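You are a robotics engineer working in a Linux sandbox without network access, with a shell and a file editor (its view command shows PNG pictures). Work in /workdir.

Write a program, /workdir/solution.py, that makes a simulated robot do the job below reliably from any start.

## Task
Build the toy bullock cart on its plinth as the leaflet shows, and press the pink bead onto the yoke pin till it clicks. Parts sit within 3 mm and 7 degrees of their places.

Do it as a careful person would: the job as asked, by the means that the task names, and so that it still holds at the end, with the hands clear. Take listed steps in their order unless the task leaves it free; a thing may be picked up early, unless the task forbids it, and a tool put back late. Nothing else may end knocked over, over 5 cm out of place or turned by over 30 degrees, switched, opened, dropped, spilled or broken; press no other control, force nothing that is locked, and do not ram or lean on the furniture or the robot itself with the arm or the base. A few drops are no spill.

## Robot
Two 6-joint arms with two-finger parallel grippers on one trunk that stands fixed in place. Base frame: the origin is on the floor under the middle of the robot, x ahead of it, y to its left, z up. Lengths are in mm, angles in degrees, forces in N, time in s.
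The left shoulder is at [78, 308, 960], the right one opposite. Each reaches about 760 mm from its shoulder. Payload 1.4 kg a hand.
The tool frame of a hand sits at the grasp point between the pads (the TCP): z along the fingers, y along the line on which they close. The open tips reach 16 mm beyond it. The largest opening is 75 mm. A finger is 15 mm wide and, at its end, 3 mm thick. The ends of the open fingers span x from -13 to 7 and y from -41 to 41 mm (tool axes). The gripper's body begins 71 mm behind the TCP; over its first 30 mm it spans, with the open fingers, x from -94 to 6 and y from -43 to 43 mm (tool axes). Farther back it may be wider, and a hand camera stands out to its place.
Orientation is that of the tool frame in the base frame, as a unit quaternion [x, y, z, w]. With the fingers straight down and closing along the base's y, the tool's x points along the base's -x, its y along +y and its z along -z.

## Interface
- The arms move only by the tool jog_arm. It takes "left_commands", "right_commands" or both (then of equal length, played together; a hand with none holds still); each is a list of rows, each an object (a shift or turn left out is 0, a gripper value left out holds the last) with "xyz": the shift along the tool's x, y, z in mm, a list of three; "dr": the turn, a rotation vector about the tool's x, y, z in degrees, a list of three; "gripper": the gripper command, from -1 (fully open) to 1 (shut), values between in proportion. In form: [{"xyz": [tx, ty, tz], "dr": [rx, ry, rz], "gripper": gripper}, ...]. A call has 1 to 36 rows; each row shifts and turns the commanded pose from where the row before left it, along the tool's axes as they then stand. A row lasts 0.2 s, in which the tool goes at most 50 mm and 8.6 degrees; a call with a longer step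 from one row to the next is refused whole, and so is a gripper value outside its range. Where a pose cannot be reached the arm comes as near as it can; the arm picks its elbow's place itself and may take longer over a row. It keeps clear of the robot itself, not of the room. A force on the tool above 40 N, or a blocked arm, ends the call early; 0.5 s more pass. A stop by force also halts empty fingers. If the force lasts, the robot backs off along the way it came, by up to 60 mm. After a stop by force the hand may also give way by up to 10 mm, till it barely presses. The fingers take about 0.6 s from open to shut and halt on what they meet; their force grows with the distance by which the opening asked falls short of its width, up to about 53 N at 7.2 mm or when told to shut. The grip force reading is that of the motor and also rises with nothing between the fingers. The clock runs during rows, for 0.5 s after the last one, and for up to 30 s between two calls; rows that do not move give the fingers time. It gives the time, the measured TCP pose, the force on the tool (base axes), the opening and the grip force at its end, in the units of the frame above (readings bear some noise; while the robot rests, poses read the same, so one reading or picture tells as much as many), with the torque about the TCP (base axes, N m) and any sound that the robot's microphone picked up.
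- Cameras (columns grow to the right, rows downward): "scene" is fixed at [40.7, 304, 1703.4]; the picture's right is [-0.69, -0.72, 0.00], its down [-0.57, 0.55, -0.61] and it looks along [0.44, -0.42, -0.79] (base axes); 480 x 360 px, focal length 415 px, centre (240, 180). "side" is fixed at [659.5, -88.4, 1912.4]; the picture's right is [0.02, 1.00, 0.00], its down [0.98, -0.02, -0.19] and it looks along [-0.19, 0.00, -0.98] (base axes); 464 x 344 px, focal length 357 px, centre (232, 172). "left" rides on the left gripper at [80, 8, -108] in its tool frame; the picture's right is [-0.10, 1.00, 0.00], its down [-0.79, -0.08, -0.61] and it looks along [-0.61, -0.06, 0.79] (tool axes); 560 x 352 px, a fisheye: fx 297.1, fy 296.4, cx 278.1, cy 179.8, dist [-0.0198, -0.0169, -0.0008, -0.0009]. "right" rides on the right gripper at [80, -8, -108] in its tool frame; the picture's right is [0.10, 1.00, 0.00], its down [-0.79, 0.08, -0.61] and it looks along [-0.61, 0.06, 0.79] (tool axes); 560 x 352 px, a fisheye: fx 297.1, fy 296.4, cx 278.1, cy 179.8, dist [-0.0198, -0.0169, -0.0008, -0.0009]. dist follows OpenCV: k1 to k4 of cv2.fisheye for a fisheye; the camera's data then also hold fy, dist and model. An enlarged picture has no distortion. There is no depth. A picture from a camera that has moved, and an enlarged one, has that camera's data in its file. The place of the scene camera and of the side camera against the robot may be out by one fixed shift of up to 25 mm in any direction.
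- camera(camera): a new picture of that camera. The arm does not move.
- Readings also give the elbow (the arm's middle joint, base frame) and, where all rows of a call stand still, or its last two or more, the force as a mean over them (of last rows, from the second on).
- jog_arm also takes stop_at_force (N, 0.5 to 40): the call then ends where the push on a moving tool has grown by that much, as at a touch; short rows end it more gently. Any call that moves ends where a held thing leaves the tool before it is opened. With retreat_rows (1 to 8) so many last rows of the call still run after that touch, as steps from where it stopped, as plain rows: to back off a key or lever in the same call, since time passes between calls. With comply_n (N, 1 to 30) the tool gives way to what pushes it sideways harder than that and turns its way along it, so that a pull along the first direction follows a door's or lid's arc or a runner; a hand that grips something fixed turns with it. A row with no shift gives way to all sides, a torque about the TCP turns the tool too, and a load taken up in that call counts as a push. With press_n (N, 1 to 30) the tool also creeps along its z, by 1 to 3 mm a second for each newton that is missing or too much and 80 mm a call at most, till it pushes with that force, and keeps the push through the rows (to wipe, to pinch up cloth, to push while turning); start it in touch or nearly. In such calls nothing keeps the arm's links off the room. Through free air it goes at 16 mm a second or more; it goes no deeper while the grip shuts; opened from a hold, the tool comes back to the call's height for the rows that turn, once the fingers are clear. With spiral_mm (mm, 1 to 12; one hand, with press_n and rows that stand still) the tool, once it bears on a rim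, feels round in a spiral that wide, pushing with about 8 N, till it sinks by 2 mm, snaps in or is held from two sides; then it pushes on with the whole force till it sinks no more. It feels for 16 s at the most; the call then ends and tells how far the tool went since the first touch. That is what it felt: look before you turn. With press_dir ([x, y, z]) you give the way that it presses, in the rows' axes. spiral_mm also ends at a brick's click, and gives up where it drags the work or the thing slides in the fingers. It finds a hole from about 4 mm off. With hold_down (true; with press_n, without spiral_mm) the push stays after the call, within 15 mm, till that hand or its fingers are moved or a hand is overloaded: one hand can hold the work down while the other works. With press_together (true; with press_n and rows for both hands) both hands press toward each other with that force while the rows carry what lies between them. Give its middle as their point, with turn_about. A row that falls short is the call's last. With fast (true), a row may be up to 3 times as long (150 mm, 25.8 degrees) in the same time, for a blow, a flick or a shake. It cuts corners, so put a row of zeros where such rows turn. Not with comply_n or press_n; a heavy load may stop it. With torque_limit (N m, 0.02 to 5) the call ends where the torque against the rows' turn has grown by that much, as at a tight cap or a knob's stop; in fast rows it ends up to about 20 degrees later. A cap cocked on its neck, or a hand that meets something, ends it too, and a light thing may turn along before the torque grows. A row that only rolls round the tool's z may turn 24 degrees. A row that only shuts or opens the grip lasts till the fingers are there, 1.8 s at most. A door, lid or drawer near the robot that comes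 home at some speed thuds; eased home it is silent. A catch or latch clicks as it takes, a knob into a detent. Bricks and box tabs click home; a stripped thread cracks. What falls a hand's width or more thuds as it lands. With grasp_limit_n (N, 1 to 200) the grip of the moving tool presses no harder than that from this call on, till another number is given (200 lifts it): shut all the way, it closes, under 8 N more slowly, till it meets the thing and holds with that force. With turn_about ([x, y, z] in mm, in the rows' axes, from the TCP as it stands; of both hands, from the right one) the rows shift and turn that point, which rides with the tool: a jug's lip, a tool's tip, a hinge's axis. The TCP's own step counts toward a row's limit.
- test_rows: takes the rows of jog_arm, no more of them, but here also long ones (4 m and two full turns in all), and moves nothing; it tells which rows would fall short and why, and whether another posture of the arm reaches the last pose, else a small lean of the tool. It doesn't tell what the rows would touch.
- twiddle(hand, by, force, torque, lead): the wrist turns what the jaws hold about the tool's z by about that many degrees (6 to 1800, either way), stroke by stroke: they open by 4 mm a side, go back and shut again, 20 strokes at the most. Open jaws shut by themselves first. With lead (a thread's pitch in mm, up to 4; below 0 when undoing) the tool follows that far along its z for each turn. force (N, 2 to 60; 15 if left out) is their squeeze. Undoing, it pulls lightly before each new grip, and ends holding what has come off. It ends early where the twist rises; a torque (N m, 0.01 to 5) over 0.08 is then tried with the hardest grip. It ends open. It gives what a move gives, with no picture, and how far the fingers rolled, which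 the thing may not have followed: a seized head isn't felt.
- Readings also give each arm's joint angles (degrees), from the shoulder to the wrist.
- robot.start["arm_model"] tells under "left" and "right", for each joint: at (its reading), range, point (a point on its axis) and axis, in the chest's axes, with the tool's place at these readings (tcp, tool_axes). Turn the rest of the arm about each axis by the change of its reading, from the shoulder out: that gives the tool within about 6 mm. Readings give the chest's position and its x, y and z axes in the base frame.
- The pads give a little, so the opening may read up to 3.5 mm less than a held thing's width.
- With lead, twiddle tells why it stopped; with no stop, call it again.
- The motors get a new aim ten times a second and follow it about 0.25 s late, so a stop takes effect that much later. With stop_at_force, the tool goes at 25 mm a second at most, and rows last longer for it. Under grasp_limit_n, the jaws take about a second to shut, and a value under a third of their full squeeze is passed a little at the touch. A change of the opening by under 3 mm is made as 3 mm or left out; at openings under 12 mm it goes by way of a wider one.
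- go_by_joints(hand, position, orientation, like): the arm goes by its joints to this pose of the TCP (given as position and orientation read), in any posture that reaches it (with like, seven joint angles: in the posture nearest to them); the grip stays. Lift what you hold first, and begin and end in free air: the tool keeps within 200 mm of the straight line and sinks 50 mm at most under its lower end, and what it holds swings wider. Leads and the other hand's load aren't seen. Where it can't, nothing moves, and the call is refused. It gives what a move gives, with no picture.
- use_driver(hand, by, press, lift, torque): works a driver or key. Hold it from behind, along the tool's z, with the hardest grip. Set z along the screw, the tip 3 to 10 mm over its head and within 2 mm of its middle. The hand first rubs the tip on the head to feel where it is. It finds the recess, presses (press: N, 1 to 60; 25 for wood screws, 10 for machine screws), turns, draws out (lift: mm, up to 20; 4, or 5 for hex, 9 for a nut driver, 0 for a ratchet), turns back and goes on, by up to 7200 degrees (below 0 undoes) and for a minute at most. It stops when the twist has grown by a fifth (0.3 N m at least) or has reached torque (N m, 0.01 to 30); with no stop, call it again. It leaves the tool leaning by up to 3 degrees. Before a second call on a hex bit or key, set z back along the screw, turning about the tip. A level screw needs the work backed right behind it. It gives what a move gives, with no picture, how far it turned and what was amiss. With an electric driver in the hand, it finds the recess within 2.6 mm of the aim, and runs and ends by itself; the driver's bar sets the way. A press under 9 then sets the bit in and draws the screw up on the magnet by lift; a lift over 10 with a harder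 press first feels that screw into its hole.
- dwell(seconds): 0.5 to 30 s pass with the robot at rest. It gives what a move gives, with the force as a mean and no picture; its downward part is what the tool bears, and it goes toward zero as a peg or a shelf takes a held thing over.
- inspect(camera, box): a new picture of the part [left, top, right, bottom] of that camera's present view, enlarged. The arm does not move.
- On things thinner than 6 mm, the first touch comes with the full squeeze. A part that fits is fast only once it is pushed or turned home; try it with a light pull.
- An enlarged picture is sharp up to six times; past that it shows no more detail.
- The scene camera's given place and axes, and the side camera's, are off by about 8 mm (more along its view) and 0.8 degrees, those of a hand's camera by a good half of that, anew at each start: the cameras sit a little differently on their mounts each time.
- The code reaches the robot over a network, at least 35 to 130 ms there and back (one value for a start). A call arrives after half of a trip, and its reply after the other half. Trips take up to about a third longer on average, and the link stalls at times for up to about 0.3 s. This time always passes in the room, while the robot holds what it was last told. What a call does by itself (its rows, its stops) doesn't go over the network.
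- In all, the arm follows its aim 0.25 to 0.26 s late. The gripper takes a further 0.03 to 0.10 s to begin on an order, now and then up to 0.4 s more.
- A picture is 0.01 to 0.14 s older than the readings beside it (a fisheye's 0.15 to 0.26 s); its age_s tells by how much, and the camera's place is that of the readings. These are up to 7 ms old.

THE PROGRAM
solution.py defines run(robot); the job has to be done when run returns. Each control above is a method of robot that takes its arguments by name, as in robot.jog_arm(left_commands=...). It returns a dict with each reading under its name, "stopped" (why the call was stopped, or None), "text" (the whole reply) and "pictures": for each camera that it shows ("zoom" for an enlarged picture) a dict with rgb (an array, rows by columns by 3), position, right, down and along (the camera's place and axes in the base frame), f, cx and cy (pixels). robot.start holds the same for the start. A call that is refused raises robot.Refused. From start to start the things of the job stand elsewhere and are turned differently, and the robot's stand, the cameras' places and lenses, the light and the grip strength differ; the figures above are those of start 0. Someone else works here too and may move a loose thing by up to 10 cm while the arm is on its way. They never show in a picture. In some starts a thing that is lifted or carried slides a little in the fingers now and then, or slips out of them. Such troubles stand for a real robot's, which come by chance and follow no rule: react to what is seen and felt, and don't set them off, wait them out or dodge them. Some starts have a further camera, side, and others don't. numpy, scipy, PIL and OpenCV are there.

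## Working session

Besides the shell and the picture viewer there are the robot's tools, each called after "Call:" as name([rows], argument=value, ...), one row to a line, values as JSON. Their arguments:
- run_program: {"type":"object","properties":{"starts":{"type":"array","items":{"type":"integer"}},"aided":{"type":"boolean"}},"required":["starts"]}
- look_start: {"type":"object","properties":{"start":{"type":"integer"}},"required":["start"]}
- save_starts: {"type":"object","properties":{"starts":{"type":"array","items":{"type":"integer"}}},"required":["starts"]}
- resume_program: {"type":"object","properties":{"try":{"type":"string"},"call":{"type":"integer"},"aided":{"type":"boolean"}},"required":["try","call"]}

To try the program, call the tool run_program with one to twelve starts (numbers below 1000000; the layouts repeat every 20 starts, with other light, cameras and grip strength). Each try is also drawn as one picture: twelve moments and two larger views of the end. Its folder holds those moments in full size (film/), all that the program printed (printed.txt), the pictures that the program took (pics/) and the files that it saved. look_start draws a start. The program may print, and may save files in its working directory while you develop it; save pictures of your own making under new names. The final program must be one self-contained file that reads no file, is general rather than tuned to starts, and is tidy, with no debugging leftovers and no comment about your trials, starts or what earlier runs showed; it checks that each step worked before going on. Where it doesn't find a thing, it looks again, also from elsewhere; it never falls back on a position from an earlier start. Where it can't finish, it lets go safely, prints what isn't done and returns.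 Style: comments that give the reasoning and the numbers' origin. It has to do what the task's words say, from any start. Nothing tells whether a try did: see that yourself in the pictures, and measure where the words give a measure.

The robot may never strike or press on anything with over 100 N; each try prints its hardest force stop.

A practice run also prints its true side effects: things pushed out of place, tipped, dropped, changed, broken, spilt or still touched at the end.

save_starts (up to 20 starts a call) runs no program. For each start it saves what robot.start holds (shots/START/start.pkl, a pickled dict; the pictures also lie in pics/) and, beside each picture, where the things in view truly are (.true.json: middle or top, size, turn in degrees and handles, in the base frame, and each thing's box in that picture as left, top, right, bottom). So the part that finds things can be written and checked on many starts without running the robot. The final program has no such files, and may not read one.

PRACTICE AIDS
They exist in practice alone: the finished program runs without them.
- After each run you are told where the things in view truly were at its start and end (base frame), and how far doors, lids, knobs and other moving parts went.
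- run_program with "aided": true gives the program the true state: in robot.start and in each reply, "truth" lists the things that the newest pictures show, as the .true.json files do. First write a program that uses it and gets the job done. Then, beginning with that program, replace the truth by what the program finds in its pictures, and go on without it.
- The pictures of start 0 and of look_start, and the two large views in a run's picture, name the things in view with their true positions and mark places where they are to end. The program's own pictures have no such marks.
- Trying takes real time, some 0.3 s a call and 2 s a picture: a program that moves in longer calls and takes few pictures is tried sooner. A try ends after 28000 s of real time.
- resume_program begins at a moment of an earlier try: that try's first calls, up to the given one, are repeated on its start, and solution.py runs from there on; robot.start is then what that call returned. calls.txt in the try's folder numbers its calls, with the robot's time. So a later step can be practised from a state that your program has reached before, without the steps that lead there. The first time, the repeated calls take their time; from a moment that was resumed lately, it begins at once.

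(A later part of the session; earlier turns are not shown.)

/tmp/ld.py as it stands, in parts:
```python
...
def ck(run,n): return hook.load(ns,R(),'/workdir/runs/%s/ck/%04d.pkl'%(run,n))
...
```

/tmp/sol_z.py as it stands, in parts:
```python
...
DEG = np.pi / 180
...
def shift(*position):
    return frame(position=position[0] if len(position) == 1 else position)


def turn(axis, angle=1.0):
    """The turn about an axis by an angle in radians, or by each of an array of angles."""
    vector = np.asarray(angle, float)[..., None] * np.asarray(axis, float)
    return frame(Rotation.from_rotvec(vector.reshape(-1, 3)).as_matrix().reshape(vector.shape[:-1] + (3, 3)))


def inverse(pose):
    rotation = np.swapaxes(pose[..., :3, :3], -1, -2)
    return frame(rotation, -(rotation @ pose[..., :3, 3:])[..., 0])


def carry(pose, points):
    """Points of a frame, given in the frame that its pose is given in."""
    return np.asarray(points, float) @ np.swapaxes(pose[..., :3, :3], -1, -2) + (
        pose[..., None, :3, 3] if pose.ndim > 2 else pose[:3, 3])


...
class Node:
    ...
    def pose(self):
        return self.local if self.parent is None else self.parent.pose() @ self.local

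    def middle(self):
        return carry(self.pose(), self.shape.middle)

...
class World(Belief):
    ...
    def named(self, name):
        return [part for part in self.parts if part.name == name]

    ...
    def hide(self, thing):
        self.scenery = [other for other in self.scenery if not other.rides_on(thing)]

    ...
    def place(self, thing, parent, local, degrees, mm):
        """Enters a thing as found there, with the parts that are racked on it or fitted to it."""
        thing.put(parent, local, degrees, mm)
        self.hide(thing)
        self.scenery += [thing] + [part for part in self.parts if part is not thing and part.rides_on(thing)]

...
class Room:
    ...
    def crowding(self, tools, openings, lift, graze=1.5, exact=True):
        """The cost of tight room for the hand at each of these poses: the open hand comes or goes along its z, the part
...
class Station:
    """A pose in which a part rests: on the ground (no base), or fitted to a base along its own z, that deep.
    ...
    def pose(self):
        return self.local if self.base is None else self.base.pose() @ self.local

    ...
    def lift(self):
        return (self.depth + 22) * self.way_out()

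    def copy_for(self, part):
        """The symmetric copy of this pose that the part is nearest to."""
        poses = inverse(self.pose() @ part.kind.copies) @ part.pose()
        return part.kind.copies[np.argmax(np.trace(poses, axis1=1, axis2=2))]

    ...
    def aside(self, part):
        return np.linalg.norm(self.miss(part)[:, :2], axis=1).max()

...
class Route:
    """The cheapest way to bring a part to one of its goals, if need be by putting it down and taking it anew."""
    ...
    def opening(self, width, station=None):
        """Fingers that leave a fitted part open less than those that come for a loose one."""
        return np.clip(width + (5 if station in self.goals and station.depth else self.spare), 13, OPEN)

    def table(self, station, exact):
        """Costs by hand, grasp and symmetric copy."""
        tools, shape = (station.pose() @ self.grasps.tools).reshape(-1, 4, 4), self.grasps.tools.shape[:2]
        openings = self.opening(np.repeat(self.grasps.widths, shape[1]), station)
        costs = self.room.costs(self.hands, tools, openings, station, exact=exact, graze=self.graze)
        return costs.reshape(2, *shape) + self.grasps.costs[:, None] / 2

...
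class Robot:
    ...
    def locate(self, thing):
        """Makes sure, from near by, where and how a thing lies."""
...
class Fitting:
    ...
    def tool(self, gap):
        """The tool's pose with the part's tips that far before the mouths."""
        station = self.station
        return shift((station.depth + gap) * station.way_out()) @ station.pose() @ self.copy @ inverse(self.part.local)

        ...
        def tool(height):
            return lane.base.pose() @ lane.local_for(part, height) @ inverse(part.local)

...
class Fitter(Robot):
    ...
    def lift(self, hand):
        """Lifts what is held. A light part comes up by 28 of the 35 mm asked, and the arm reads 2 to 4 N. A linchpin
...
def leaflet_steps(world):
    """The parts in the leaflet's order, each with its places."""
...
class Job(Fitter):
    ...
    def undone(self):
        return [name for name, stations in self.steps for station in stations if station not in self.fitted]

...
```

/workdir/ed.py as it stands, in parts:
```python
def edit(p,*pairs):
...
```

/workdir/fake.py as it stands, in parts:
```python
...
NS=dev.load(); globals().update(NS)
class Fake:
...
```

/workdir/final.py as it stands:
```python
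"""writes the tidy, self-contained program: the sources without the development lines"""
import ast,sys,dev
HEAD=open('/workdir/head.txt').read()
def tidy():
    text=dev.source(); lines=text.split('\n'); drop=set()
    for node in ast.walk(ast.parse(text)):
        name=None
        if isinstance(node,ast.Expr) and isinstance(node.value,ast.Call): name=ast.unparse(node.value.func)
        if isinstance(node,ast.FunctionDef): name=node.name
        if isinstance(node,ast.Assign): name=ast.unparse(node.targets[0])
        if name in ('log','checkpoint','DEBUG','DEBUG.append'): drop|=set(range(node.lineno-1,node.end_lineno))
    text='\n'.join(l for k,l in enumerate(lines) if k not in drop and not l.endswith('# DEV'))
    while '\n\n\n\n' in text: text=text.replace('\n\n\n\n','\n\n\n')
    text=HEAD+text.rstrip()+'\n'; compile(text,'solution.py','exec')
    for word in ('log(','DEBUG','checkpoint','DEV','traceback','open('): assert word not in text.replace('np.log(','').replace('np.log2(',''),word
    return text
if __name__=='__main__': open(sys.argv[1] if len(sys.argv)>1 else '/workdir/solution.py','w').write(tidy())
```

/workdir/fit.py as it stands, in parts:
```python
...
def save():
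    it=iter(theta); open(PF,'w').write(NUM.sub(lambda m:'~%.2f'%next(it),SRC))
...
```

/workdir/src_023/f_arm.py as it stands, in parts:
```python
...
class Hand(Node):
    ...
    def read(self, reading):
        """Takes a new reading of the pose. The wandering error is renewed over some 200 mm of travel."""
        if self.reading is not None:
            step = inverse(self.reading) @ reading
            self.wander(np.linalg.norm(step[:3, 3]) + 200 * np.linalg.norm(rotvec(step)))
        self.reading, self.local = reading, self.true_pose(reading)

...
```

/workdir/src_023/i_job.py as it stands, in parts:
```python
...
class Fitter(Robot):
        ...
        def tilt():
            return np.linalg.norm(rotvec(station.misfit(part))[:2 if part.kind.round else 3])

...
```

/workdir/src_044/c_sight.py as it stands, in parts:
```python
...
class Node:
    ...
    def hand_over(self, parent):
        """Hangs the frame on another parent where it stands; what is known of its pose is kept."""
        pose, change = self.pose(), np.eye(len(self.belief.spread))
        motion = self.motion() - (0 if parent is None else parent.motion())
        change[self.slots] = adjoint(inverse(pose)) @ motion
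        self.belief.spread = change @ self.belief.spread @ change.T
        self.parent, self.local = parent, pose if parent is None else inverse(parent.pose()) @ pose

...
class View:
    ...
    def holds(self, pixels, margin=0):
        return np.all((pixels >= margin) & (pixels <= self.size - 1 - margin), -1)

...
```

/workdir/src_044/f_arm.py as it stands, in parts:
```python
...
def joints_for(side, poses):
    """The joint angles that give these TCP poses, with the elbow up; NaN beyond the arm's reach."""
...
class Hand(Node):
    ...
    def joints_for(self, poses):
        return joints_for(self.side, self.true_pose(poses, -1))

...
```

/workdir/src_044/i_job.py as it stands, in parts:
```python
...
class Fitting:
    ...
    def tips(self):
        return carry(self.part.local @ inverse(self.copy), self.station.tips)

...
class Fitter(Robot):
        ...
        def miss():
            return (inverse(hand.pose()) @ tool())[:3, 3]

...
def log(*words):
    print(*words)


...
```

```bash
cd /workdir && cat /tmp/ld.py | cut -c1-220; ls runs/044_start109/ck runs/044_start129/ck; cat x4.py; cat > /tmp/bead.py <<'E'
exec(open('/tmp/ld.py').read())
import glob,os
for run in ('044_start109',):
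    n=sorted(int(os.path.basename(p)[:-4]) for p in glob.glob(f'/workdir/runs/{run}/ck/*.pkl'))[0]
    job=ck(run,n); W=job.world
    for t in W.racked: W.hide(t)
    p=W.named('bead')[0]; print(p in W.scenery,p.middle().round(1),p.pose()[:3,2].round(2),carry(inverse(W.left_tray.pose()),p.middle()).round(1), W.table.pose()[0,3]+W.table.shape.points[:,0].min())
    print((job.hands[0].__class__.__dict__.keys()))
    for graze in (1.5,3.5):
        r=Route(W,job.hands,p,[],9,True,graze); st=Station(None,p.pose(),0); t=r.table(st,True)
        g=r.grasps; back=-(inverse(g.tools[:,0])@np.r_[p.shape.middle*Z,1])[:,0]
        for h in (0,1):
            for b in (0,3.5,7):
                m=abs(back-b)<1; tt=np.where(m[:,None],t[h],np.inf)
                if tt.min()<np.inf:
                    i,c=np.unravel_index(tt.argmin(),tt.shape); tool=p.pose()@g.tools[i,c]
                    print(graze,h,b,'cost %.1f'%tt.min(),'crowd %.1f'%r.room.crowding(tool[None],r.opening(g.widths[i][None]),st.lift(),graze)[0],'d',g.depths[i],'z',tool[:3,2].round(2),'x',tool[:3,0].round(2),'q',(job.hands[h].joints_for(tool)/DEG).round())
E
timeout 100 python /tmp/bead.py; grep -n "RANGE\|LIMIT\|def strain" -A3 src/f_arm.py | head -50
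```

```text
import sys,os; sys.path.insert(0,'/workdir')
import dev,hook,pickle,numpy as np,time,cv2
ns=dev.load(); globals().update(ns)
np.set_printoptions(suppress=True,linewidth=200,precision=2,legacy='1.25')
class R:
    class Refused(Exception): pass
def ck(run,n): return hook.load(ns,R(),'/workdir/runs/%s/ck/%04d.pkl'%(run,n))
def replies(run):
    f=open('/workdir/runs/%s/replies.pkl'%run,'rb'); out=[]
    try:
        while True: out.append(pickle.load(f))
    except Exception: return out
def after(run,c,upto):
    rob=hook.Replay(run,upto)
    for _ in range(c): pickle.load(rob.f)
    rob.n=c; job=hook.load(ns,rob,'/workdir/runs/%s/ck/%04d.pkl'%(run,c)); ns['log']=ns['print']=lambda *w:None
    try: job.build()
    except hook.Stop as e: print('  end',e)
    return job
def nearest(job,hand,without=None,n=3,joints=None):
    room=Room(job.world,without); q=hand.joints if joints is None else joints
    c,r=job.balls(hand,q[None],hand.width); g=np.array([room.gaps(c[:,k:k+1],r[k:k+1])[0] for k in range(len(HAND_BALLS)+6)])
    for k in np.argsort(g)[:n]: print('   ball',HAND_BALLS[k].round() if k<len(HAND_BALLS) else 'arm%d'%(k-len(HAND_BALLS)),'at',c[0,k].round(),'gap %.1f'%g[k])
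runs/044_start109/ck:
0022.json
0022.pkl
0039.json
0039.pkl

runs/044_start129/ck:
0026.json
0026.pkl
0036.json
0036.pkl
0051.json
0051.pkl


def experiment(job):
    import os, json, sys
    start = os.getcwd().split('start')[-1]
    plan = json.load(open('/workdir/plan.json'))
    plan = plan.get(start, plan.get('all', {}))
    if 'clear' in plan:
        job.survey(); job.world.plinth_place = job.world.plinth.pose()
        for name in plan['clear']:
            for _ in range(4):
                try:
                    checkpoint(job); job.bring(job.world.named(name)[0], None); break
                except Trouble as trouble:
                    log('TROUBLE', trouble); job.world.doubt_all(); job.free_hands(True)
        return
    if 'only' in plan:
        if not job.plinth_ready:
            try:
                job.place_plinth()
            except Trouble as trouble:
                log('TROUBLE', trouble); job.free_hands(False); job.place_plinth()
        steps = {name: stations for name, stations in leaflet_steps(job.world)}
        old = dict(job.steps)
        job.steps = [(name, old.get(name, steps[name])[:count]) for name, count in plan['only']]
    for p in job.world.parts: p.__dict__.setdefault('misses', collections.Counter())
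    job.PATIENCE = plan.get('patience', 7)
    while True:
        try:
            job.build()
            return job.stand_clear()
        except Trouble:
            name = job.next_step()[0]
            log('TROUBLE', 'giving up on', name)
            if name in ('plinth', 'bed', 'check') or not plan.get('skip'):
                raise
            job.hands[0].robot.limit = 4400
            job.steps = [step for step in job.steps if step[0] != name]
            job.free_hands(True)


def run(robot):
    import sys; sys.path.insert(0,'/workdir'); import hook
    hook.main(globals(),robot)
True [296.5 293.9 748.7] [-0.35  0.93  0.11] [-150.7  -68.7   -7.3] 249.02406420974071
dict_keys(['__module__', '__firstlineno__', '__doc__', 'LASTING', 'WANDERING', 'SETTLE', '__init__', 'motion', 'correct', 'true_pose', 'joints_for', 'strain', 'wander', 'stand', 'take_in', 'lose_aim', 'rows', 'send', 'check_hold', 'relax', 'go', 'learn_friction', 'nudge', 'line', 'slide', 'withdraw', 'rates', 'leader', 'fewest_turns', 'trim', 'led_on', 'back_off', 'stab', 'bear', 'grip', '__static_attributes__'])
1.5 0 0 cost 17.0 crowd 5.0 d 13.5 z [ 0.18 -0.08 -0.98] x [-0.97 -0.16 -0.16] q [  5.  18. 141.  14.  -6.  -3.]
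1.5 0 7 cost 8.5 crowd 4.1 d 12.0 z [-0.06 -0.17 -0.98] x [-0.98 -0.19  0.09] q [  7.  29. 127.  31. -10.  -2.]
3.5 0 0 cost 15.1 crowd 8.8 d 13.5 z [ 0.13 -0.23 -0.96] x [-0.96 -0.27 -0.07] q [ 11.  23. 136.  19. -15.  -3.]
3.5 0 3.5 cost 11.4 crowd 7.3 d 12.0 z [ 0.   -0.05 -1.  ] x [-1.   -0.09 -0.  ] q [  2.  26. 131.  26.  -3.  -1.]
3.5 0 7 cost 8.5 crowd 4.1 d 12.0 z [-0.06 -0.17 -0.98] x [-0.98 -0.19  0.09] q [  7.  29. 127.  31. -10.  -2.]
127:    def strain(self, joints):
128-        """The cost of a posture: 0 well within the joints' ranges, rising toward their ends, infinite beyond."""
129-        room = np.minimum(joints - LOWEST, HIGHEST - joints) / DEG
130-        cost = np.sum(np.clip(1 - room / (10, 10, 34, 12, 20, 14), 0, 1) ** 2, -1)
```

```bash
cd /workdir && python - <<'E'
from ed import edit
edit('g',
('''    def engages(self, part):
''','''    def keeps(self, part):
        """Whether a part that has sat here still does. With its tips this deep it can't be askew, whatever a poor view says."""
        heights = self.miss(part)[:, 2]
        return np.all((heights > -4) & (heights < 2.8 + self.play)) and self.aside(part) < 4 + self.play and self.tilt(part) < 14 * DEG

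    def engages(self, part):
'''),
('''        """The pose on the base in which the part is in here, that high and turned about its axis as it is."""
        misfit = self.misfit(part)
        return self.local @ shift(height * Z) @ turn(Z, np.arctan2(misfit[1, 0], misfit[0, 0])) @ self.copy_for(part)
''','''        """The pose on the base in which the part is in here, that high and turned about its axis as it is,
        as far as that takes its tips no more than 1.5 mm from their holes."""
        misfit, most = self.misfit(part), 1.5 / (np.hypot(*self.tips[0, :2]) + 1e-9)
        yaw = np.clip(np.arctan2(misfit[1, 0], misfit[0, 0]), -most, most)
        return self.local @ shift(height * Z) @ turn(Z, yaw) @ self.copy_for(part)
'''))
edit('i',
("    PATIENCE = 7        # tries at one step","    PATIENCE = 10       # tries at one step"),
('''    def audit(self):
        """Looks the cart over from near by. A part that two views fail to show in its place, and none does, counts as
        loose again. Returns whether there is no such part."""
''','''    def covered(self, station):
        """Whether a later part lies over the one that is fitted here. To take that one anew would pull both off."""
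        name, world = self.HELD_BY.get(self.fitted[station].name), self.world
        return any(other in self.fitted or any(other.engages(part) for part in world.named(name) if part in world.scenery)
                   for other in dict(self.steps).get(name, []) if other.local[1, 3] * station.local[1, 3] >= 0)

    def still_there(self, station):
        """Seeks the part that was fitted here afresh, and tells whether it is found in its place."""
        part = self.fitted[station]
        part.checked = False
        try:
            self.locate(part)
        except Trouble:
            return False
        log('   still there?', part.name, station.miss(part).round(1).tolist(), round(station.tilt(part) / DEG))
        if station.keeps(part):
            part.hand_over(station.base)
        return station.keeps(part)

    def audit(self):
        """Looks the cart over from near by. A part that two views fail to show in its place, and none does, is sought
        afresh; if it isn't there, it counts as loose again. Returns whether there is no such part."""
'''),
("if support.get(part, 0) > part.good - 0.1 and station.holds(part):","if support.get(part, 0) > part.good - 0.1 and station.keeps(part):"),
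('''        firm = {(part.name, side) for station''','''        return not amiss
''','''        count = len(self.fitted)
        for station in reversed([station for _, stations in self.steps for station in stations]):       # from the top down
            if station in unsure and misses[unsure[station]] > 1 and not self.covered(station) and not self.still_there(station):
                log('TROUBLE', 'audit', unsure[station].name)
                del self.fitted[station]
'''),
("if not station.holds(part) or self.unseen[part] > 2:","if not station.keeps(part) or self.unseen[part] > 2:"))
E
sed -n '/self.unseen.clear()/,/def free_hands/p' src/i_job.py; cat ed.py; grep -n "def hand_over" -A12 src/c_sight.py; grep -n "def put" -A12 src/c_sight.py; sed -n '/^if __name__/,$p' fake.py | cut -c1-240; tail -n 12 fake.py | cut -c1-240
```

```text
        self.unseen.clear()
        count = len(self.fitted)
        for station in reversed([station for _, stations in self.steps for station in stations]):       # from the top down
            if station in unsure and misses[unsure[station]] > 1 and not self.covered(station) and not self.still_there(station):
                log('TROUBLE', 'audit', unsure[station].name)
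                del self.fitted[station]
        return not amiss

    def free_hands(self, let_go):
def edit(p,*pairs):
    p=p if '/' in p or p.endswith('.py') else [f for f in __import__('glob').glob('/workdir/src/%s*.py'%p)][0]
    s=open(p).read()
    for pair in pairs:
        if len(pair)==3:
            a,z,b=pair; assert s.count(a)==1,(p,a,s.count(a)); i=s.index(a); j=s.index(z,i+1) if z else len(s); s=s[:i]+b+s[j:]
        else:
            a,b=pair; assert s.count(a)==1,(p,a,s.count(a)); s=s.replace(a,b)
    open(p,'w').write(s)
47:    def hand_over(self, parent):
48-        """Hangs the frame on another parent where it stands; what is known of its pose is kept."""
49-        pose, change = self.pose(), np.eye(len(self.belief.spread))
50-        motion = self.motion() - (0 if parent is None else parent.motion())
51-        change[self.slots] = adjoint(inverse(pose)) @ motion
52-        self.belief.spread = change @ self.belief.spread @ change.T
53-        self.parent, self.local = parent, pose if parent is None else inverse(parent.pose()) @ pose
54-
55-    def motion_against(self, other, point):
56-        """As motion, but relative to another frame and about a point."""
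57-        return adjoint(shift(-point)) @ (self.motion() - (0 if other is None else other.motion()))
58-
59-    def doubt(self, other, point):
34:    def put(self, parent, local, degrees, mm):
35-        """Forgets all that was known: the frame now stands at that pose on the parent, give or take so much."""
36-        self.parent, self.local = parent, local
37-        self.belief.spread[self.slots], self.belief.spread[:, self.slots] = 0, 0
38-        self.loosen(degrees, mm)
39-
40-    def loosen(self, degrees, mm, about=None):
41-        """Allows for a chance turn and shift: one figure each, or three along the parent's axes."""
42-        if about is None:
43-            about = np.zeros(3) if self.shape is None else self.shape.middle
44-        axes = adjoint(frame(self.local[:3, :3].T, about)) * np.r_[np.ones(3) * degrees * DEG, np.ones(3) * mm]
45-        self.belief.spread[self.slots, self.slots] += axes @ axes.T
46-
if __name__=='__main__':
    import os,shutil; d='/workdir/runs/fake_start%s'%sys.argv[2]; shutil.rmtree(d,ignore_errors=True); os.makedirs(d); os.chdir(d)
    src=dev.source()+open('/workdir/'+sys.argv[1]).read(); open('solution.py','w').write(src); ns={}; exec(compile(src,'solution.py','exec'),ns); ns['run'](Fake(int(sys.argv[2])))
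        f=(size/np.ptp(c,axis=0)).min(); cc=size/2-f*(c.min(0)+c.max(0))/2; im=np.zeros((size[1],size[0],3),np.uint8)
        if s.render:
            px=np.argwhere(np.ones(size[::-1]//2))[:,::-1]*2+1.; rays=unit(np.c_[(px-cc)/f,np.ones(len(px))])@true[:3,:3].T; D=np.full(len(px),1e5); C=np.full((len(px),3),120.)
            for t in s.W.scenery:
                v=t.middle()-true[:3,3]; d=np.linalg.norm(v); m=np.flatnonzero(rays@v>(np.sqrt(d*d-t.shape.reach**2) if d>t.shape.reach else -1e9))
                if len(m):
                    dist,_,pa,no=Stage([(t.shape,t.pose())],true[:3,3]).cast(rays[m]); k=dist<D[m]; D[m[k]]=dist[k]; C[m[k]]=PAINT_TABLE[pa[k],:3]*(.75+.35*abs(no[k]@unit([.3,.2,1])))[:,None]
            im=cv2.resize(cv2.GaussianBlur(np.clip(C,0,255).reshape(*size[::-1]//2,3),(0,0),.5),tuple(size),interpolation=cv2.INTER_CUBIC).clip(0,255).astype(np.uint8)
        return dict(pictures=dict(zoom=dict(rgb=im,f=f,cx=cc[0],cy=cc[1],position=given[:3,3],right=given[:3,0],down=given[:3,1],along=given[:3,2])))
if __name__=='__main__':
    import os,shutil; d='/workdir/runs/fake_start%s'%sys.argv[2]; shutil.rmtree(d,ignore_errors=True); os.makedirs(d); os.chdir(d)
    src=dev.source()+open('/workdir/'+sys.argv[1]).read(); open('solution.py','w').write(src); ns={}; exec(compile(src,'solution.py','exec'),ns); ns['run'](Fake(int(sys.argv[2])))
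```

```bash
cd /workdir && python - <<'E'
from ed import edit
edit('i',("        return not amiss\n","        return len(self.fitted) == count\n"))
edit('g',('''        return np.all((heights > -4) & (heights < 2.8 + self.play)) and self.aside(part) < 4 + self.play and self.tilt(part) < 14 * DEG
''','''        deep = np.all((heights > -4) & (heights < 2.7))
        return self.holds(part) or (deep and self.aside(part) < 4 + self.play and self.tilt(part) < 14 * DEG)
'''))
E
cat > /tmp/aud.py <<'E'
import sys; sys.path.insert(0,'/workdir')
import fake; from fake import *
case=sys.argv[1]
f=Fake(13); NS['log']=lambda *w: print(*w) if str(w[0]).strip().startswith(('TROUBLE','still','unsure')) else None
job=Job(f); W,T=job.world,f.W
W.table.shape=T.table.shape; W.place(W.table,None,T.table.local,0,0)
T.plinth.local=shift(401,4,740)@turn(Z,-89*DEG); W.plinth_place=T.plinth.local
for n in ('leaflet','left_tray','right_tray','plinth'): W.place(getattr(W,n),None,getattr(T,n).local.copy(),.5,2)
for (name,sts),(_,tst) in zip(job.steps,leaflet_steps(T)):
    for p,q,s,t in zip(W.named(name),T.named(name),sts,tst):
        q.parent,q.local=t.base,t.local.copy(); W.place(p,s.base,s.local.copy(),1,.5); job.fitted[s]=p; p.must_click=False
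job.plinth_ready=True
rail,yel=T.named('rail')[0],T.named('yellow stake')[0]
if case=='hidden':      # the stake can't be seen, the rail is believed askew
    T.scenery.remove(yel); W.named('rail')[0].local=W.named('rail')[0].local@turn(Z,8*DEG)
if case=='off':         # rail and stake lie on the table
    rail.parent=None; rail.local=shift(520,60,740); yel.parent=None; yel.local=shift(560,-10,746)@turn(X,90*DEG)
t=time.time(); print(case,job.audit(),job.undone(),round(time.time()-t))
E
(timeout 200 python /tmp/aud.py hidden > /tmp/a1.txt 2>&1 & timeout 200 python /tmp/aud.py off > /tmp/a2.txt 2>&1; wait); tail -n 20 /tmp/a1.txt /tmp/a2.txt | cut -c1-200
```

```text
==> /tmp/a1.txt <==
   unsure yellow stake 0.52 [[-0.9, 3.6, -0.6]] 3
   unsure yellow stake 0.11 [[-0.0, -0.1, 0.5]] 0
   unsure yellow stake 0.07 [[-0.0, 0.2, 0.4]] 0
   unsure yellow stake 0.07 [[0.0, 0.1, 0.5]] 0
   unsure yellow stake 0.08 [[-0.1, -0.2, 0.5]] 0
hidden True [] 46

==> /tmp/a2.txt <==
   unsure yellow stake 0.25 [[-0.0, 0.0, 0.5]] 0
   unsure rail 0.22 [[0.0, 0.0, 0.5], [-0.0, 0.0, 0.5]] 0
   unsure yellow stake 0.08 [[0.1, 0.0, 0.5]] 0
   unsure rail 0.11 [[0.0, 0.0, 0.5], [0.0, 0.0, 0.5]] 0
   unsure yellow stake 0.16 [[0.1, -0.3, 0.4]] 0
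   unsure rail 0.07 [[0.0, -0.0, 0.5], [0.0, -0.0, 0.5]] 0
   unsure yellow stake 0.19 [[0.0, -0.0, 0.5]] 0
   unsure rail 0.09 [[-0.0, -0.0, 0.5], [-0.0, -0.0, 0.5]] 0
   unsure yellow stake 0.17 [[-0.1, -0.1, 0.1]] 0
   unsure rail 0.13 [[-0.2, -0.0, 0.5], [-0.2, -0.1, 0.6]] 0
   still there? rail [[-25.2, 140.5, -113.6], [60.7, 52.6, -111.2]] 89
TROUBLE audit rail
   still there? yellow stake [[77.4, 137.5, -61.2]] 88
TROUBLE audit yellow stake
off False ['yellow stake', 'rail'] 74
```

```bash
cd /workdir && cp -r src src_047 && python final.py && cp solution.py tidy_047.py && diff tidy_045.py solution.py; for d in runs/03[2-5]_* runs/04[2356]_*; do echo -n "$(basename $d):$(wc -l < $d/calls.txt) "; done
```

```text
1855a1856,1861
>     def keeps(self, part):
>         """Whether a part that has sat here still does. With its tips this deep it can't be askew, whatever a poor view says."""
>         heights = self.miss(part)[:, 2]
>         deep = np.all((heights > -4) & (heights < 2.7))
>         return self.holds(part) or (deep and self.aside(part) < 4 + self.play and self.tilt(part) < 14 * DEG)
> 
1862,1864c1868,1872
<         """The pose on the base in which the part is in here, that high and turned about its axis as it is."""
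<         misfit = self.misfit(part)
<         return self.local @ shift(height * Z) @ turn(Z, np.arctan2(misfit[1, 0], misfit[0, 0])) @ self.copy_for(part)
---
>         """The pose on the base in which the part is in here, that high and turned about its axis as it is,
>         as far as that takes its tips no more than 1.5 mm from their holes."""
>         misfit, most = self.misfit(part), 1.5 / (np.hypot(*self.tips[0, :2]) + 1e-9)
>         yaw = np.clip(np.arctan2(misfit[1, 0], misfit[0, 0]), -most, most)
>         return self.local @ shift(height * Z) @ turn(Z, yaw) @ self.copy_for(part)
2835c2843
<     PATIENCE = 7        # tries at one step
---
>     PATIENCE = 10       # tries at one step
2933a2942,2959
>     def covered(self, station):
>         """Whether a later part lies over the one that is fitted here. To take that one anew would pull both off."""
>         name, world = self.HELD_BY.get(self.fitted[station].name), self.world
>         return any(other in self.fitted or any(other.engages(part) for part in world.named(name) if part in world.scenery)
>                    for other in dict(self.steps).get(name, []) if other.local[1, 3] * station.local[1, 3] >= 0)
> 
>     def still_there(self, station):
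>         """Seeks the part that was fitted here afresh, and tells whether it is found in its place."""
>         part = self.fitted[station]
>         part.checked = False
>         try:
>             self.locate(part)
>         except Trouble:
>             return False
>         if station.keeps(part):
>             part.hand_over(station.base)
>         return station.keeps(part)
> 
2935,2936c2961,2962
<         """Looks the cart over from near by. A part that two views fail to show in its place, and none does, counts as
<         loose again. Returns whether there is no such part."""
---
>         """Looks the cart over from near by. A part that two views fail to show in its place, and none does, is sought
>         afresh; if it isn't there, it counts as loose again. Returns whether there is no such part."""
2954c2980
<                 if support.get(part, 0) > part.good - 0.1 and station.holds(part):
---
>                 if support.get(part, 0) > part.good - 0.1 and station.keeps(part):
2959,2967c2985,2989
<         firm = {(part.name, side) for station, part in self.fitted.items() if station not in unsure
<                 for side in (0, np.sign(station.local[1, 3]))}
<         amiss = {station: part for station, part in unsure.items()
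<                  if misses[part] > 1 and (self.HELD_BY.get(part.name), np.sign(station.local[1, 3])) not in firm}
<         for station, part in amiss.items():
<             part.checked = False
<             part.jolt(4)
<             del self.fitted[station]
<         return not amiss
---
>         count = len(self.fitted)
>         for station in reversed([station for _, stations in self.steps for station in stations]):       # from the top down
>             if station in unsure and misses[unsure[station]] > 1 and not self.covered(station) and not self.still_there(station):
>                 del self.fitted[station]
>         return len(self.fitted) == count
3010c3032
<                     if not station.holds(part) or self.unseen[part] > 2:
---
>                     if not station.keeps(part) or self.unseen[part] > 2:
032_start46:943 032_start59:1152 033_start44:1069 033_start48:1428 034_start61:1417 034_start70:1098 035_start63:824 035_start81:902 042_start65:1042 042_start67:794 043_start69:943 043_start72:859 045_start73:772 045_start76:704 046_start101:1555 046_start89:1730 
```

Call:
run_program(starts=[74,75])

```text
start 74: the program ran to its end; ended at 1655 s after 915 calls; force stops 0; side effects: none; picture: runs/047_start74/film.png
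truly, at the start (base frame, mm): cart plinth middle [542.0, 5.0, 777.0], turned 135.0 degrees; brass linchpin middle [382.0, 327.0, 746.0], turned 84.0 degrees; cart side rail middle [545.0, -222.0, 768.0], turned -90.0 degrees; cart wheel middle [497.0, 253.0, 785.0], turned -90.0 degrees; cart wheel middle [497.0, 378.0, 785.0], turned -90.0 degrees; brass linchpin middle [405.0, 470.0, 755.0], turned -43.0 degrees; cart side rail middle [590.0, -222.0, 768.0], turned -90.0 degrees; red cart stake middle [440.0, -230.0, 777.0], turned 90.0 degrees; wooden bullock middle [675.0, -335.0, 798.0], turned -88.0 degrees; yellow cart stake middle [440.0, -180.0, 777.0], turned 90.0 degrees; red cart stake middle [440.0, -280.0, 777.0], turned 90.0 degrees; red cart stake middle [490.0, -180.0, 777.0], turned 90.0 degrees; cart bed middle [612.0, 314.0, 782.0], turned -90.0 degrees; yellow cart stake middle [490.0, -280.0, 777.0], turned 90.0 degrees; red cart stake middle [490.0, -230.0, 777.0], turned 90.0 degrees; toy milk churn middle [460.0, -335.0, 775.0], turned 90.0 degrees
truly, at the end (base frame, mm): cart plinth middle [433.0, 3.0, 777.0], turned -103.0 degrees; brass linchpin middle [391.0, 87.0, 808.0], turned 163.0 degrees; cart side rail middle [427.0, 79.0, 860.0], turned -104.0 degrees; cart wheel middle [489.0, 64.0, 798.0], turned 76.0 degrees; cart wheel middle [409.0, 83.0, 798.0], turned -104.0 degrees; brass linchpin middle [508.0, 60.0, 808.0], turned -119.0 degrees; cart side rail middle [471.0, 68.0, 860.0], turned -103.0 degrees; red cart stake middle [417.0, 36.0, 837.0], turned -75.0 degrees; wooden bullock middle [452.0, -82.0, 792.0], turned -104.0 degrees; yellow cart stake middle [427.0, 79.0, 837.0], turned 166.0 degrees; red cart stake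 middle [461.0, 25.0, 837.0], turned 78.0 degrees; red cart stake middle [481.0, 111.0, 837.0], turned 120.0 degrees; cart bed middle [436.0, 18.0, 812.0], turned -104.0 degrees; yellow cart stake middle [471.0, 68.0, 837.0], turned 107.0 degrees; red cart stake middle [438.0, 121.0, 837.0], turned -179.0 degrees; toy milk churn middle [454.0, 95.0, 835.0], turned 78.0 degrees
Trying the bullock again, because the bullock is not where it should be.
Trying the bullock again, because the bullock is not where it should be.
A bullock is in its place.
A bullock is in its place.
A bed is in its place.
A wheel is in its place.
Trying the wheel again, because the wheel does not sit right.
A wheel is in its place.
A linchpin is in its place.
Trying the linchpin again, because the linchpin does not sit right.
A linchpin is in its place.
Trying the driver again, because the driver slipped out of the right hand.
A driver is in its place.
A churn is in its place.
A yellow stake is in its place.
A yellow stake is in its place.
A red stake is in its place.
A red stake is in its place.
A red stake is in its place.
A red stake is in its place.
A rail is in its place.
Trying the rail again, because the right arm does not reach.
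A rail is in its place.
A yoke is in its place.
A bead is in its place.
The cart is built, and the bead has clicked.

start 75: the program ran to its end; ended at 2145 s after 1130 calls; force stops 0; side effects: none; picture: runs/047_start75/film.png
truly, at the start (base frame, mm): cart plinth middle [544.0, 66.0, 777.0], turned -158.0 degrees; brass linchpin middle [492.0, 207.0, 755.0], turned -23.0 degrees; cart side rail middle [533.0, -165.0, 768.0], turned -88.0 degrees; cart wheel middle [500.0, 323.0, 785.0], turned -94.0 degrees; cart wheel middle [510.0, 448.0, 785.0], turned -94.0 degrees; brass linchpin middle [480.0, 547.0, 746.0], turned 170.0 degrees; cart side rail middle [578.0, -164.0, 768.0], turned -88.0 degrees; red cart stake middle [428.0, -176.0, 777.0], turned 92.0 degrees; wooden bullock middle [581.0, -278.0, 798.0], turned -155.0 degrees; yellow cart stake middle [427.0, -126.0, 777.0], turned 92.0 degrees; red cart stake middle [430.0, -226.0, 777.0], turned 92.0 degrees; red cart stake middle [477.0, -125.0, 777.0], turned 92.0 degrees; cart bed middle [619.0, 376.0, 782.0], turned -94.0 degrees; yellow cart stake middle [480.0, -224.0, 777.0], turned 92.0 degrees; red cart stake middle [478.0, -174.0, 777.0], turned 92.0 degrees; toy milk churn middle [451.0, -280.0, 775.0], turned 92.0 degrees
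truly, at the end (base frame, mm): cart plinth middle [486.0, 85.0, 777.0], turned -49.0 degrees; brass linchpin middle [483.0, 178.0, 808.0], turned -110.0 degrees; cart side rail middle [456.0, 155.0, 860.0], turned 131.0 degrees; cart wheel middle [469.0, 167.0, 798.0], turned -49.0 degrees; cart wheel middle [408.0, 113.0, 798.0], turned 131.0 degrees; brass linchpin middle [395.0, 100.0, 808.0], turned 116.0 degrees; cart side rail middle [422.0, 125.0, 860.0], turned -49.0 degrees; red cart stake middle [393.0, 158.0, 837.0], turned -121.0 degrees; wooden bullock middle [567.0, 50.0, 792.0], turned -49.0 degrees; yellow cart stake middle [422.0, 125.0, 837.0], turned 130.0 degrees; red cart stake middle [451.0, 92.0, 837.0], turned -126.0 degrees; red cart stake middle [426.0, 188.0, 837.0], turned 41.0 degrees; cart bed middle [476.0, 97.0, 812.0], turned -49.0 degrees; yellow cart stake middle [456.0, 155.0, 837.0], turned 71.0 degrees; red cart stake middle [485.0, 122.0, 837.0], turned 53.0 degrees; toy milk churn middle [424.0, 156.0, 835.0], turned -141.0 degrees
Trying the bullock again, because the bullock is not where it should be.
Trying the bullock again, because the bullock is not where it should be.
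A bullock is in its place.
A bullock is in its place.
A bed is in its place.
A wheel is in its place.
A wheel is in its place.
A linchpin is in its place.
A linchpin is in its place.
A driver is in its place.
A churn is in its place.
A yellow stake is in its place.
Trying the yellow stake again, because the yellow stake is not between the fingers.
A yellow stake is in its place.
A red stake is in its place.
A red stake is in its place.
A red stake is in its place.
A red stake is in its place.
A rail is in its place.
Trying the rail again, because the fingers do not get round the rail.
A rail is in its place.
A yoke is in its place.
A bead is in its place.
The cart is built, and the bead has clicked.
```

```bash
cd /workdir && md5sum solution.py tidy_047.py && python - <<'E'
import glob,os
from PIL import Image,ImageDraw
S=400; out=Image.new('RGB',(S*4,S*3)); 
for row,(r) in enumerate(('047_start74','047_start75','046_start101')):
    pics=sorted(glob.glob(f'runs/{r}/pics/*_zoom.png'),key=lambda p:int(os.path.basename(p).split('_')[0]))
    for k,p in enumerate(pics[-6:][:1]+pics[-3:]):
        im=Image.open(p).convert('RGB').resize((S,S)); ImageDraw.Draw(im).text((2,2),r+' '+os.path.basename(p),fill='yellow'); out.paste(im,(S*k,S*row))
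out.save('v/t.png')
import numpy as np
E
```

```text
a65abeace996d2c63ea956aad8e7d382  solution.py
a65abeace996d2c63ea956aad8e7d382  tidy_047.py
```

View /workdir/v/t.png

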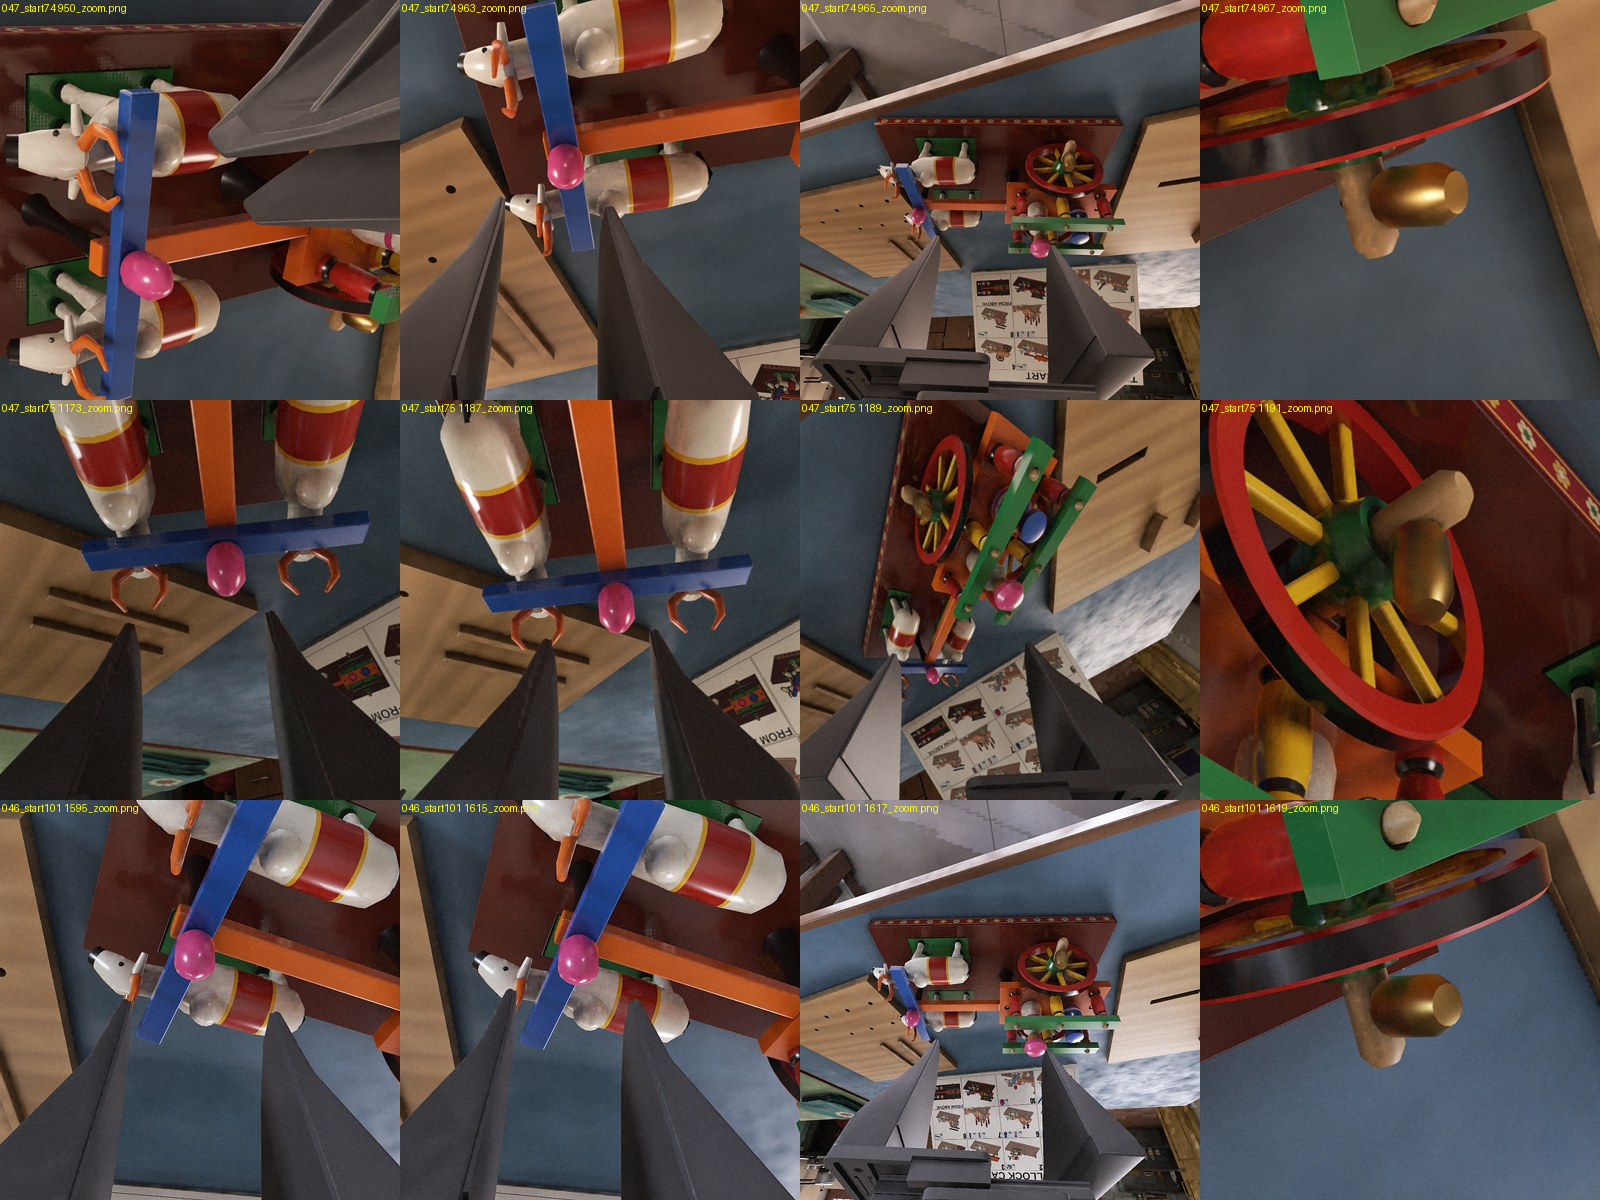

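```bash
cd /workdir && python - <<'E'
import numpy as np
# true end places from the run replies: plinth (x,y,yaw), then parts (x,y,z)
R={76:((365,7,-36),dict(pin=[(271,3,808),(341,99,808)],rail=[(294,33,860),(320,68,860)],wheel=[(331,84,798),(283,17,798)],stake=[(258,58,837),(320,68,837),(329,7,837),(356,43,837),(294,32,837),(285,94,837)],bull=[(406,-70,792)],bed=[(353,17,812)],churn=[(289,63,835)])),
73:((408,-7,-90),dict(pin=[(468,64,808),(349,64,808)],rail=[(385,64,860),(430,65,860)],wheel=[(449,65,798),(367,64,798)],stake=[(386,20,837),(386,64,837),(386,108,837),(430,109,837),(431,65,837),(431,21,837)],bull=[(446,-86,792)],bed=[(409,8,812)],churn=[(408,86,835)])),
101:((437,-36,-102),dict(pin=[(510,21,808),(394,45,808)],rail=[(474,29,860),(430,39,860)],wheel=[(492,25,798),(412,43,798)],stake=[(421,-4,837),(430,39,837),(440,82,837),(465,-14,837),(474,29,837),(483,72,837)],bull=[(457,-121,792)],bed=[(440,-22,812)],churn=[(457,55,835)])),
74:((433,3,-103),dict(pin=[(391,87,808),(508,60,808)],rail=[(427,79,860),(471,68,860)],wheel=[(489,64,798),(409,83,798)],stake=[(417,36,837),(427,79,837),(461,25,837),(481,111,837),(471,68,837),(438,121,837)],bull=[(452,-82,792)],bed=[(436,18,812)],churn=[(454,95,835)])),
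75:((486,85,-49),dict(pin=[(483,178,808),(395,100,808)],rail=[(456,155,860),(422,125,860)],wheel=[(469,167,798),(408,113,798)],stake=[(393,158,837),(422,125,837),(451,92,837),(426,188,837),(456,155,837),(485,122,837)],bull=[(567,50,792)],bed=[(476,97,812)],churn=[(424,156,835)]))}
N=dict(pin=[(-71.6,59.4)],rail=[(-71.6,22.5)],wheel=[(-71.6,40.5)],stake=[(-71.6+d,22.5) for d in(-44,0,44)],bull=[(78.5,38)],bed=[(-14.6,0)],churn=[(-93.6,0)])
for s,((x,y,a),P) in R.items():
    c,n=np.cos(np.radians(a)),np.sin(np.radians(a)); print(s,{k:round(max(min(np.hypot(c*(p[0]-x)+n*(p[1]-y)-u,abs(-n*(p[0]-x)+c*(p[1]-y))-v) for u,v in N[k]) for p in ps),1).item() for k,ps in P.items()})
import glob,os
from PIL import Image
pics=sorted(glob.glob('runs/043_start72/pics/*_zoom.png'),key=lambda p:int(os.path.basename(p).split('_')[0]))[-3:]
out=Image.new('RGB',(1200,400))
for k,p in enumerate(pics): out.paste(Image.open(p).convert('RGB').resize((400,400)),(400*k,0))
out.save('v/t.png')
E
for r in 042_start65 042_start67 043_start69 043_start72; do echo == $r; grep -h "TROUBLE" runs/$r/log.txt | sed 's/^\[[^]]*\] //' | cut -c1-90 | sort | uniq -c; done; grep -c "open(\|plan.json" solution.py
```

```text
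76 {'pin': 2.3, 'rail': 2.1, 'wheel': 2.2, 'stake': 2.0, 'bull': 0.2, 'bed': 1.4, 'churn': 1.0}
73 {'pin': 0.8, 'rail': 0.8, 'wheel': 0.8, 'stake': 0.8, 'bull': 0.5, 'bed': 1.1, 'churn': 0.6}
101 {'pin': 1.4, 'rail': 0.4, 'wheel': 0.8, 'stake': 1.0, 'bull': 0.9, 'bed': 0.3, 'churn': 0.8}
74 {'pin': 1.2, 'rail': 1.2, 'wheel': 1.3, 'stake': 1.2, 'bull': 0.4, 'bed': 0.8, 'churn': 0.8}
75 {'pin': 0.9, 'rail': 1.2, 'wheel': 1.5, 'stake': 1.5, 'bull': 1.1, 'bed': 1.1, 'churn': 0.7}
== 042_start65
      2 TROUBLE the bead does not stay where it is seen
      1 TROUBLE the left arm does not reach
== 042_start67
== 043_start69
      1 TROUBLE giving up on bead
      1 TROUBLE giving up on churn
      2 TROUBLE the churn is not between the fingers
      7 TROUBLE there is no way to take the bead to its place
      5 TROUBLE there is no way to take the churn to its place
== 043_start72
      1 TROUBLE the bullock is not between the fingers
0
```

View /workdir/v/t.png

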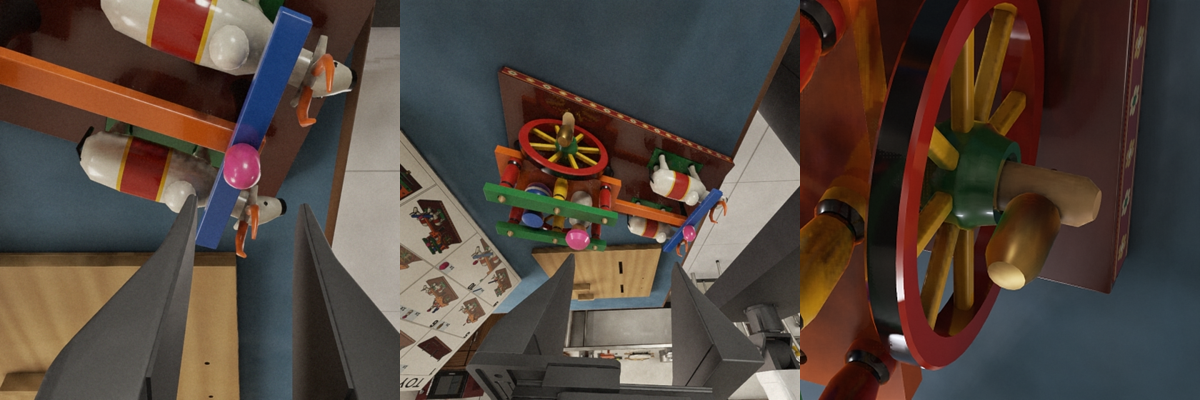

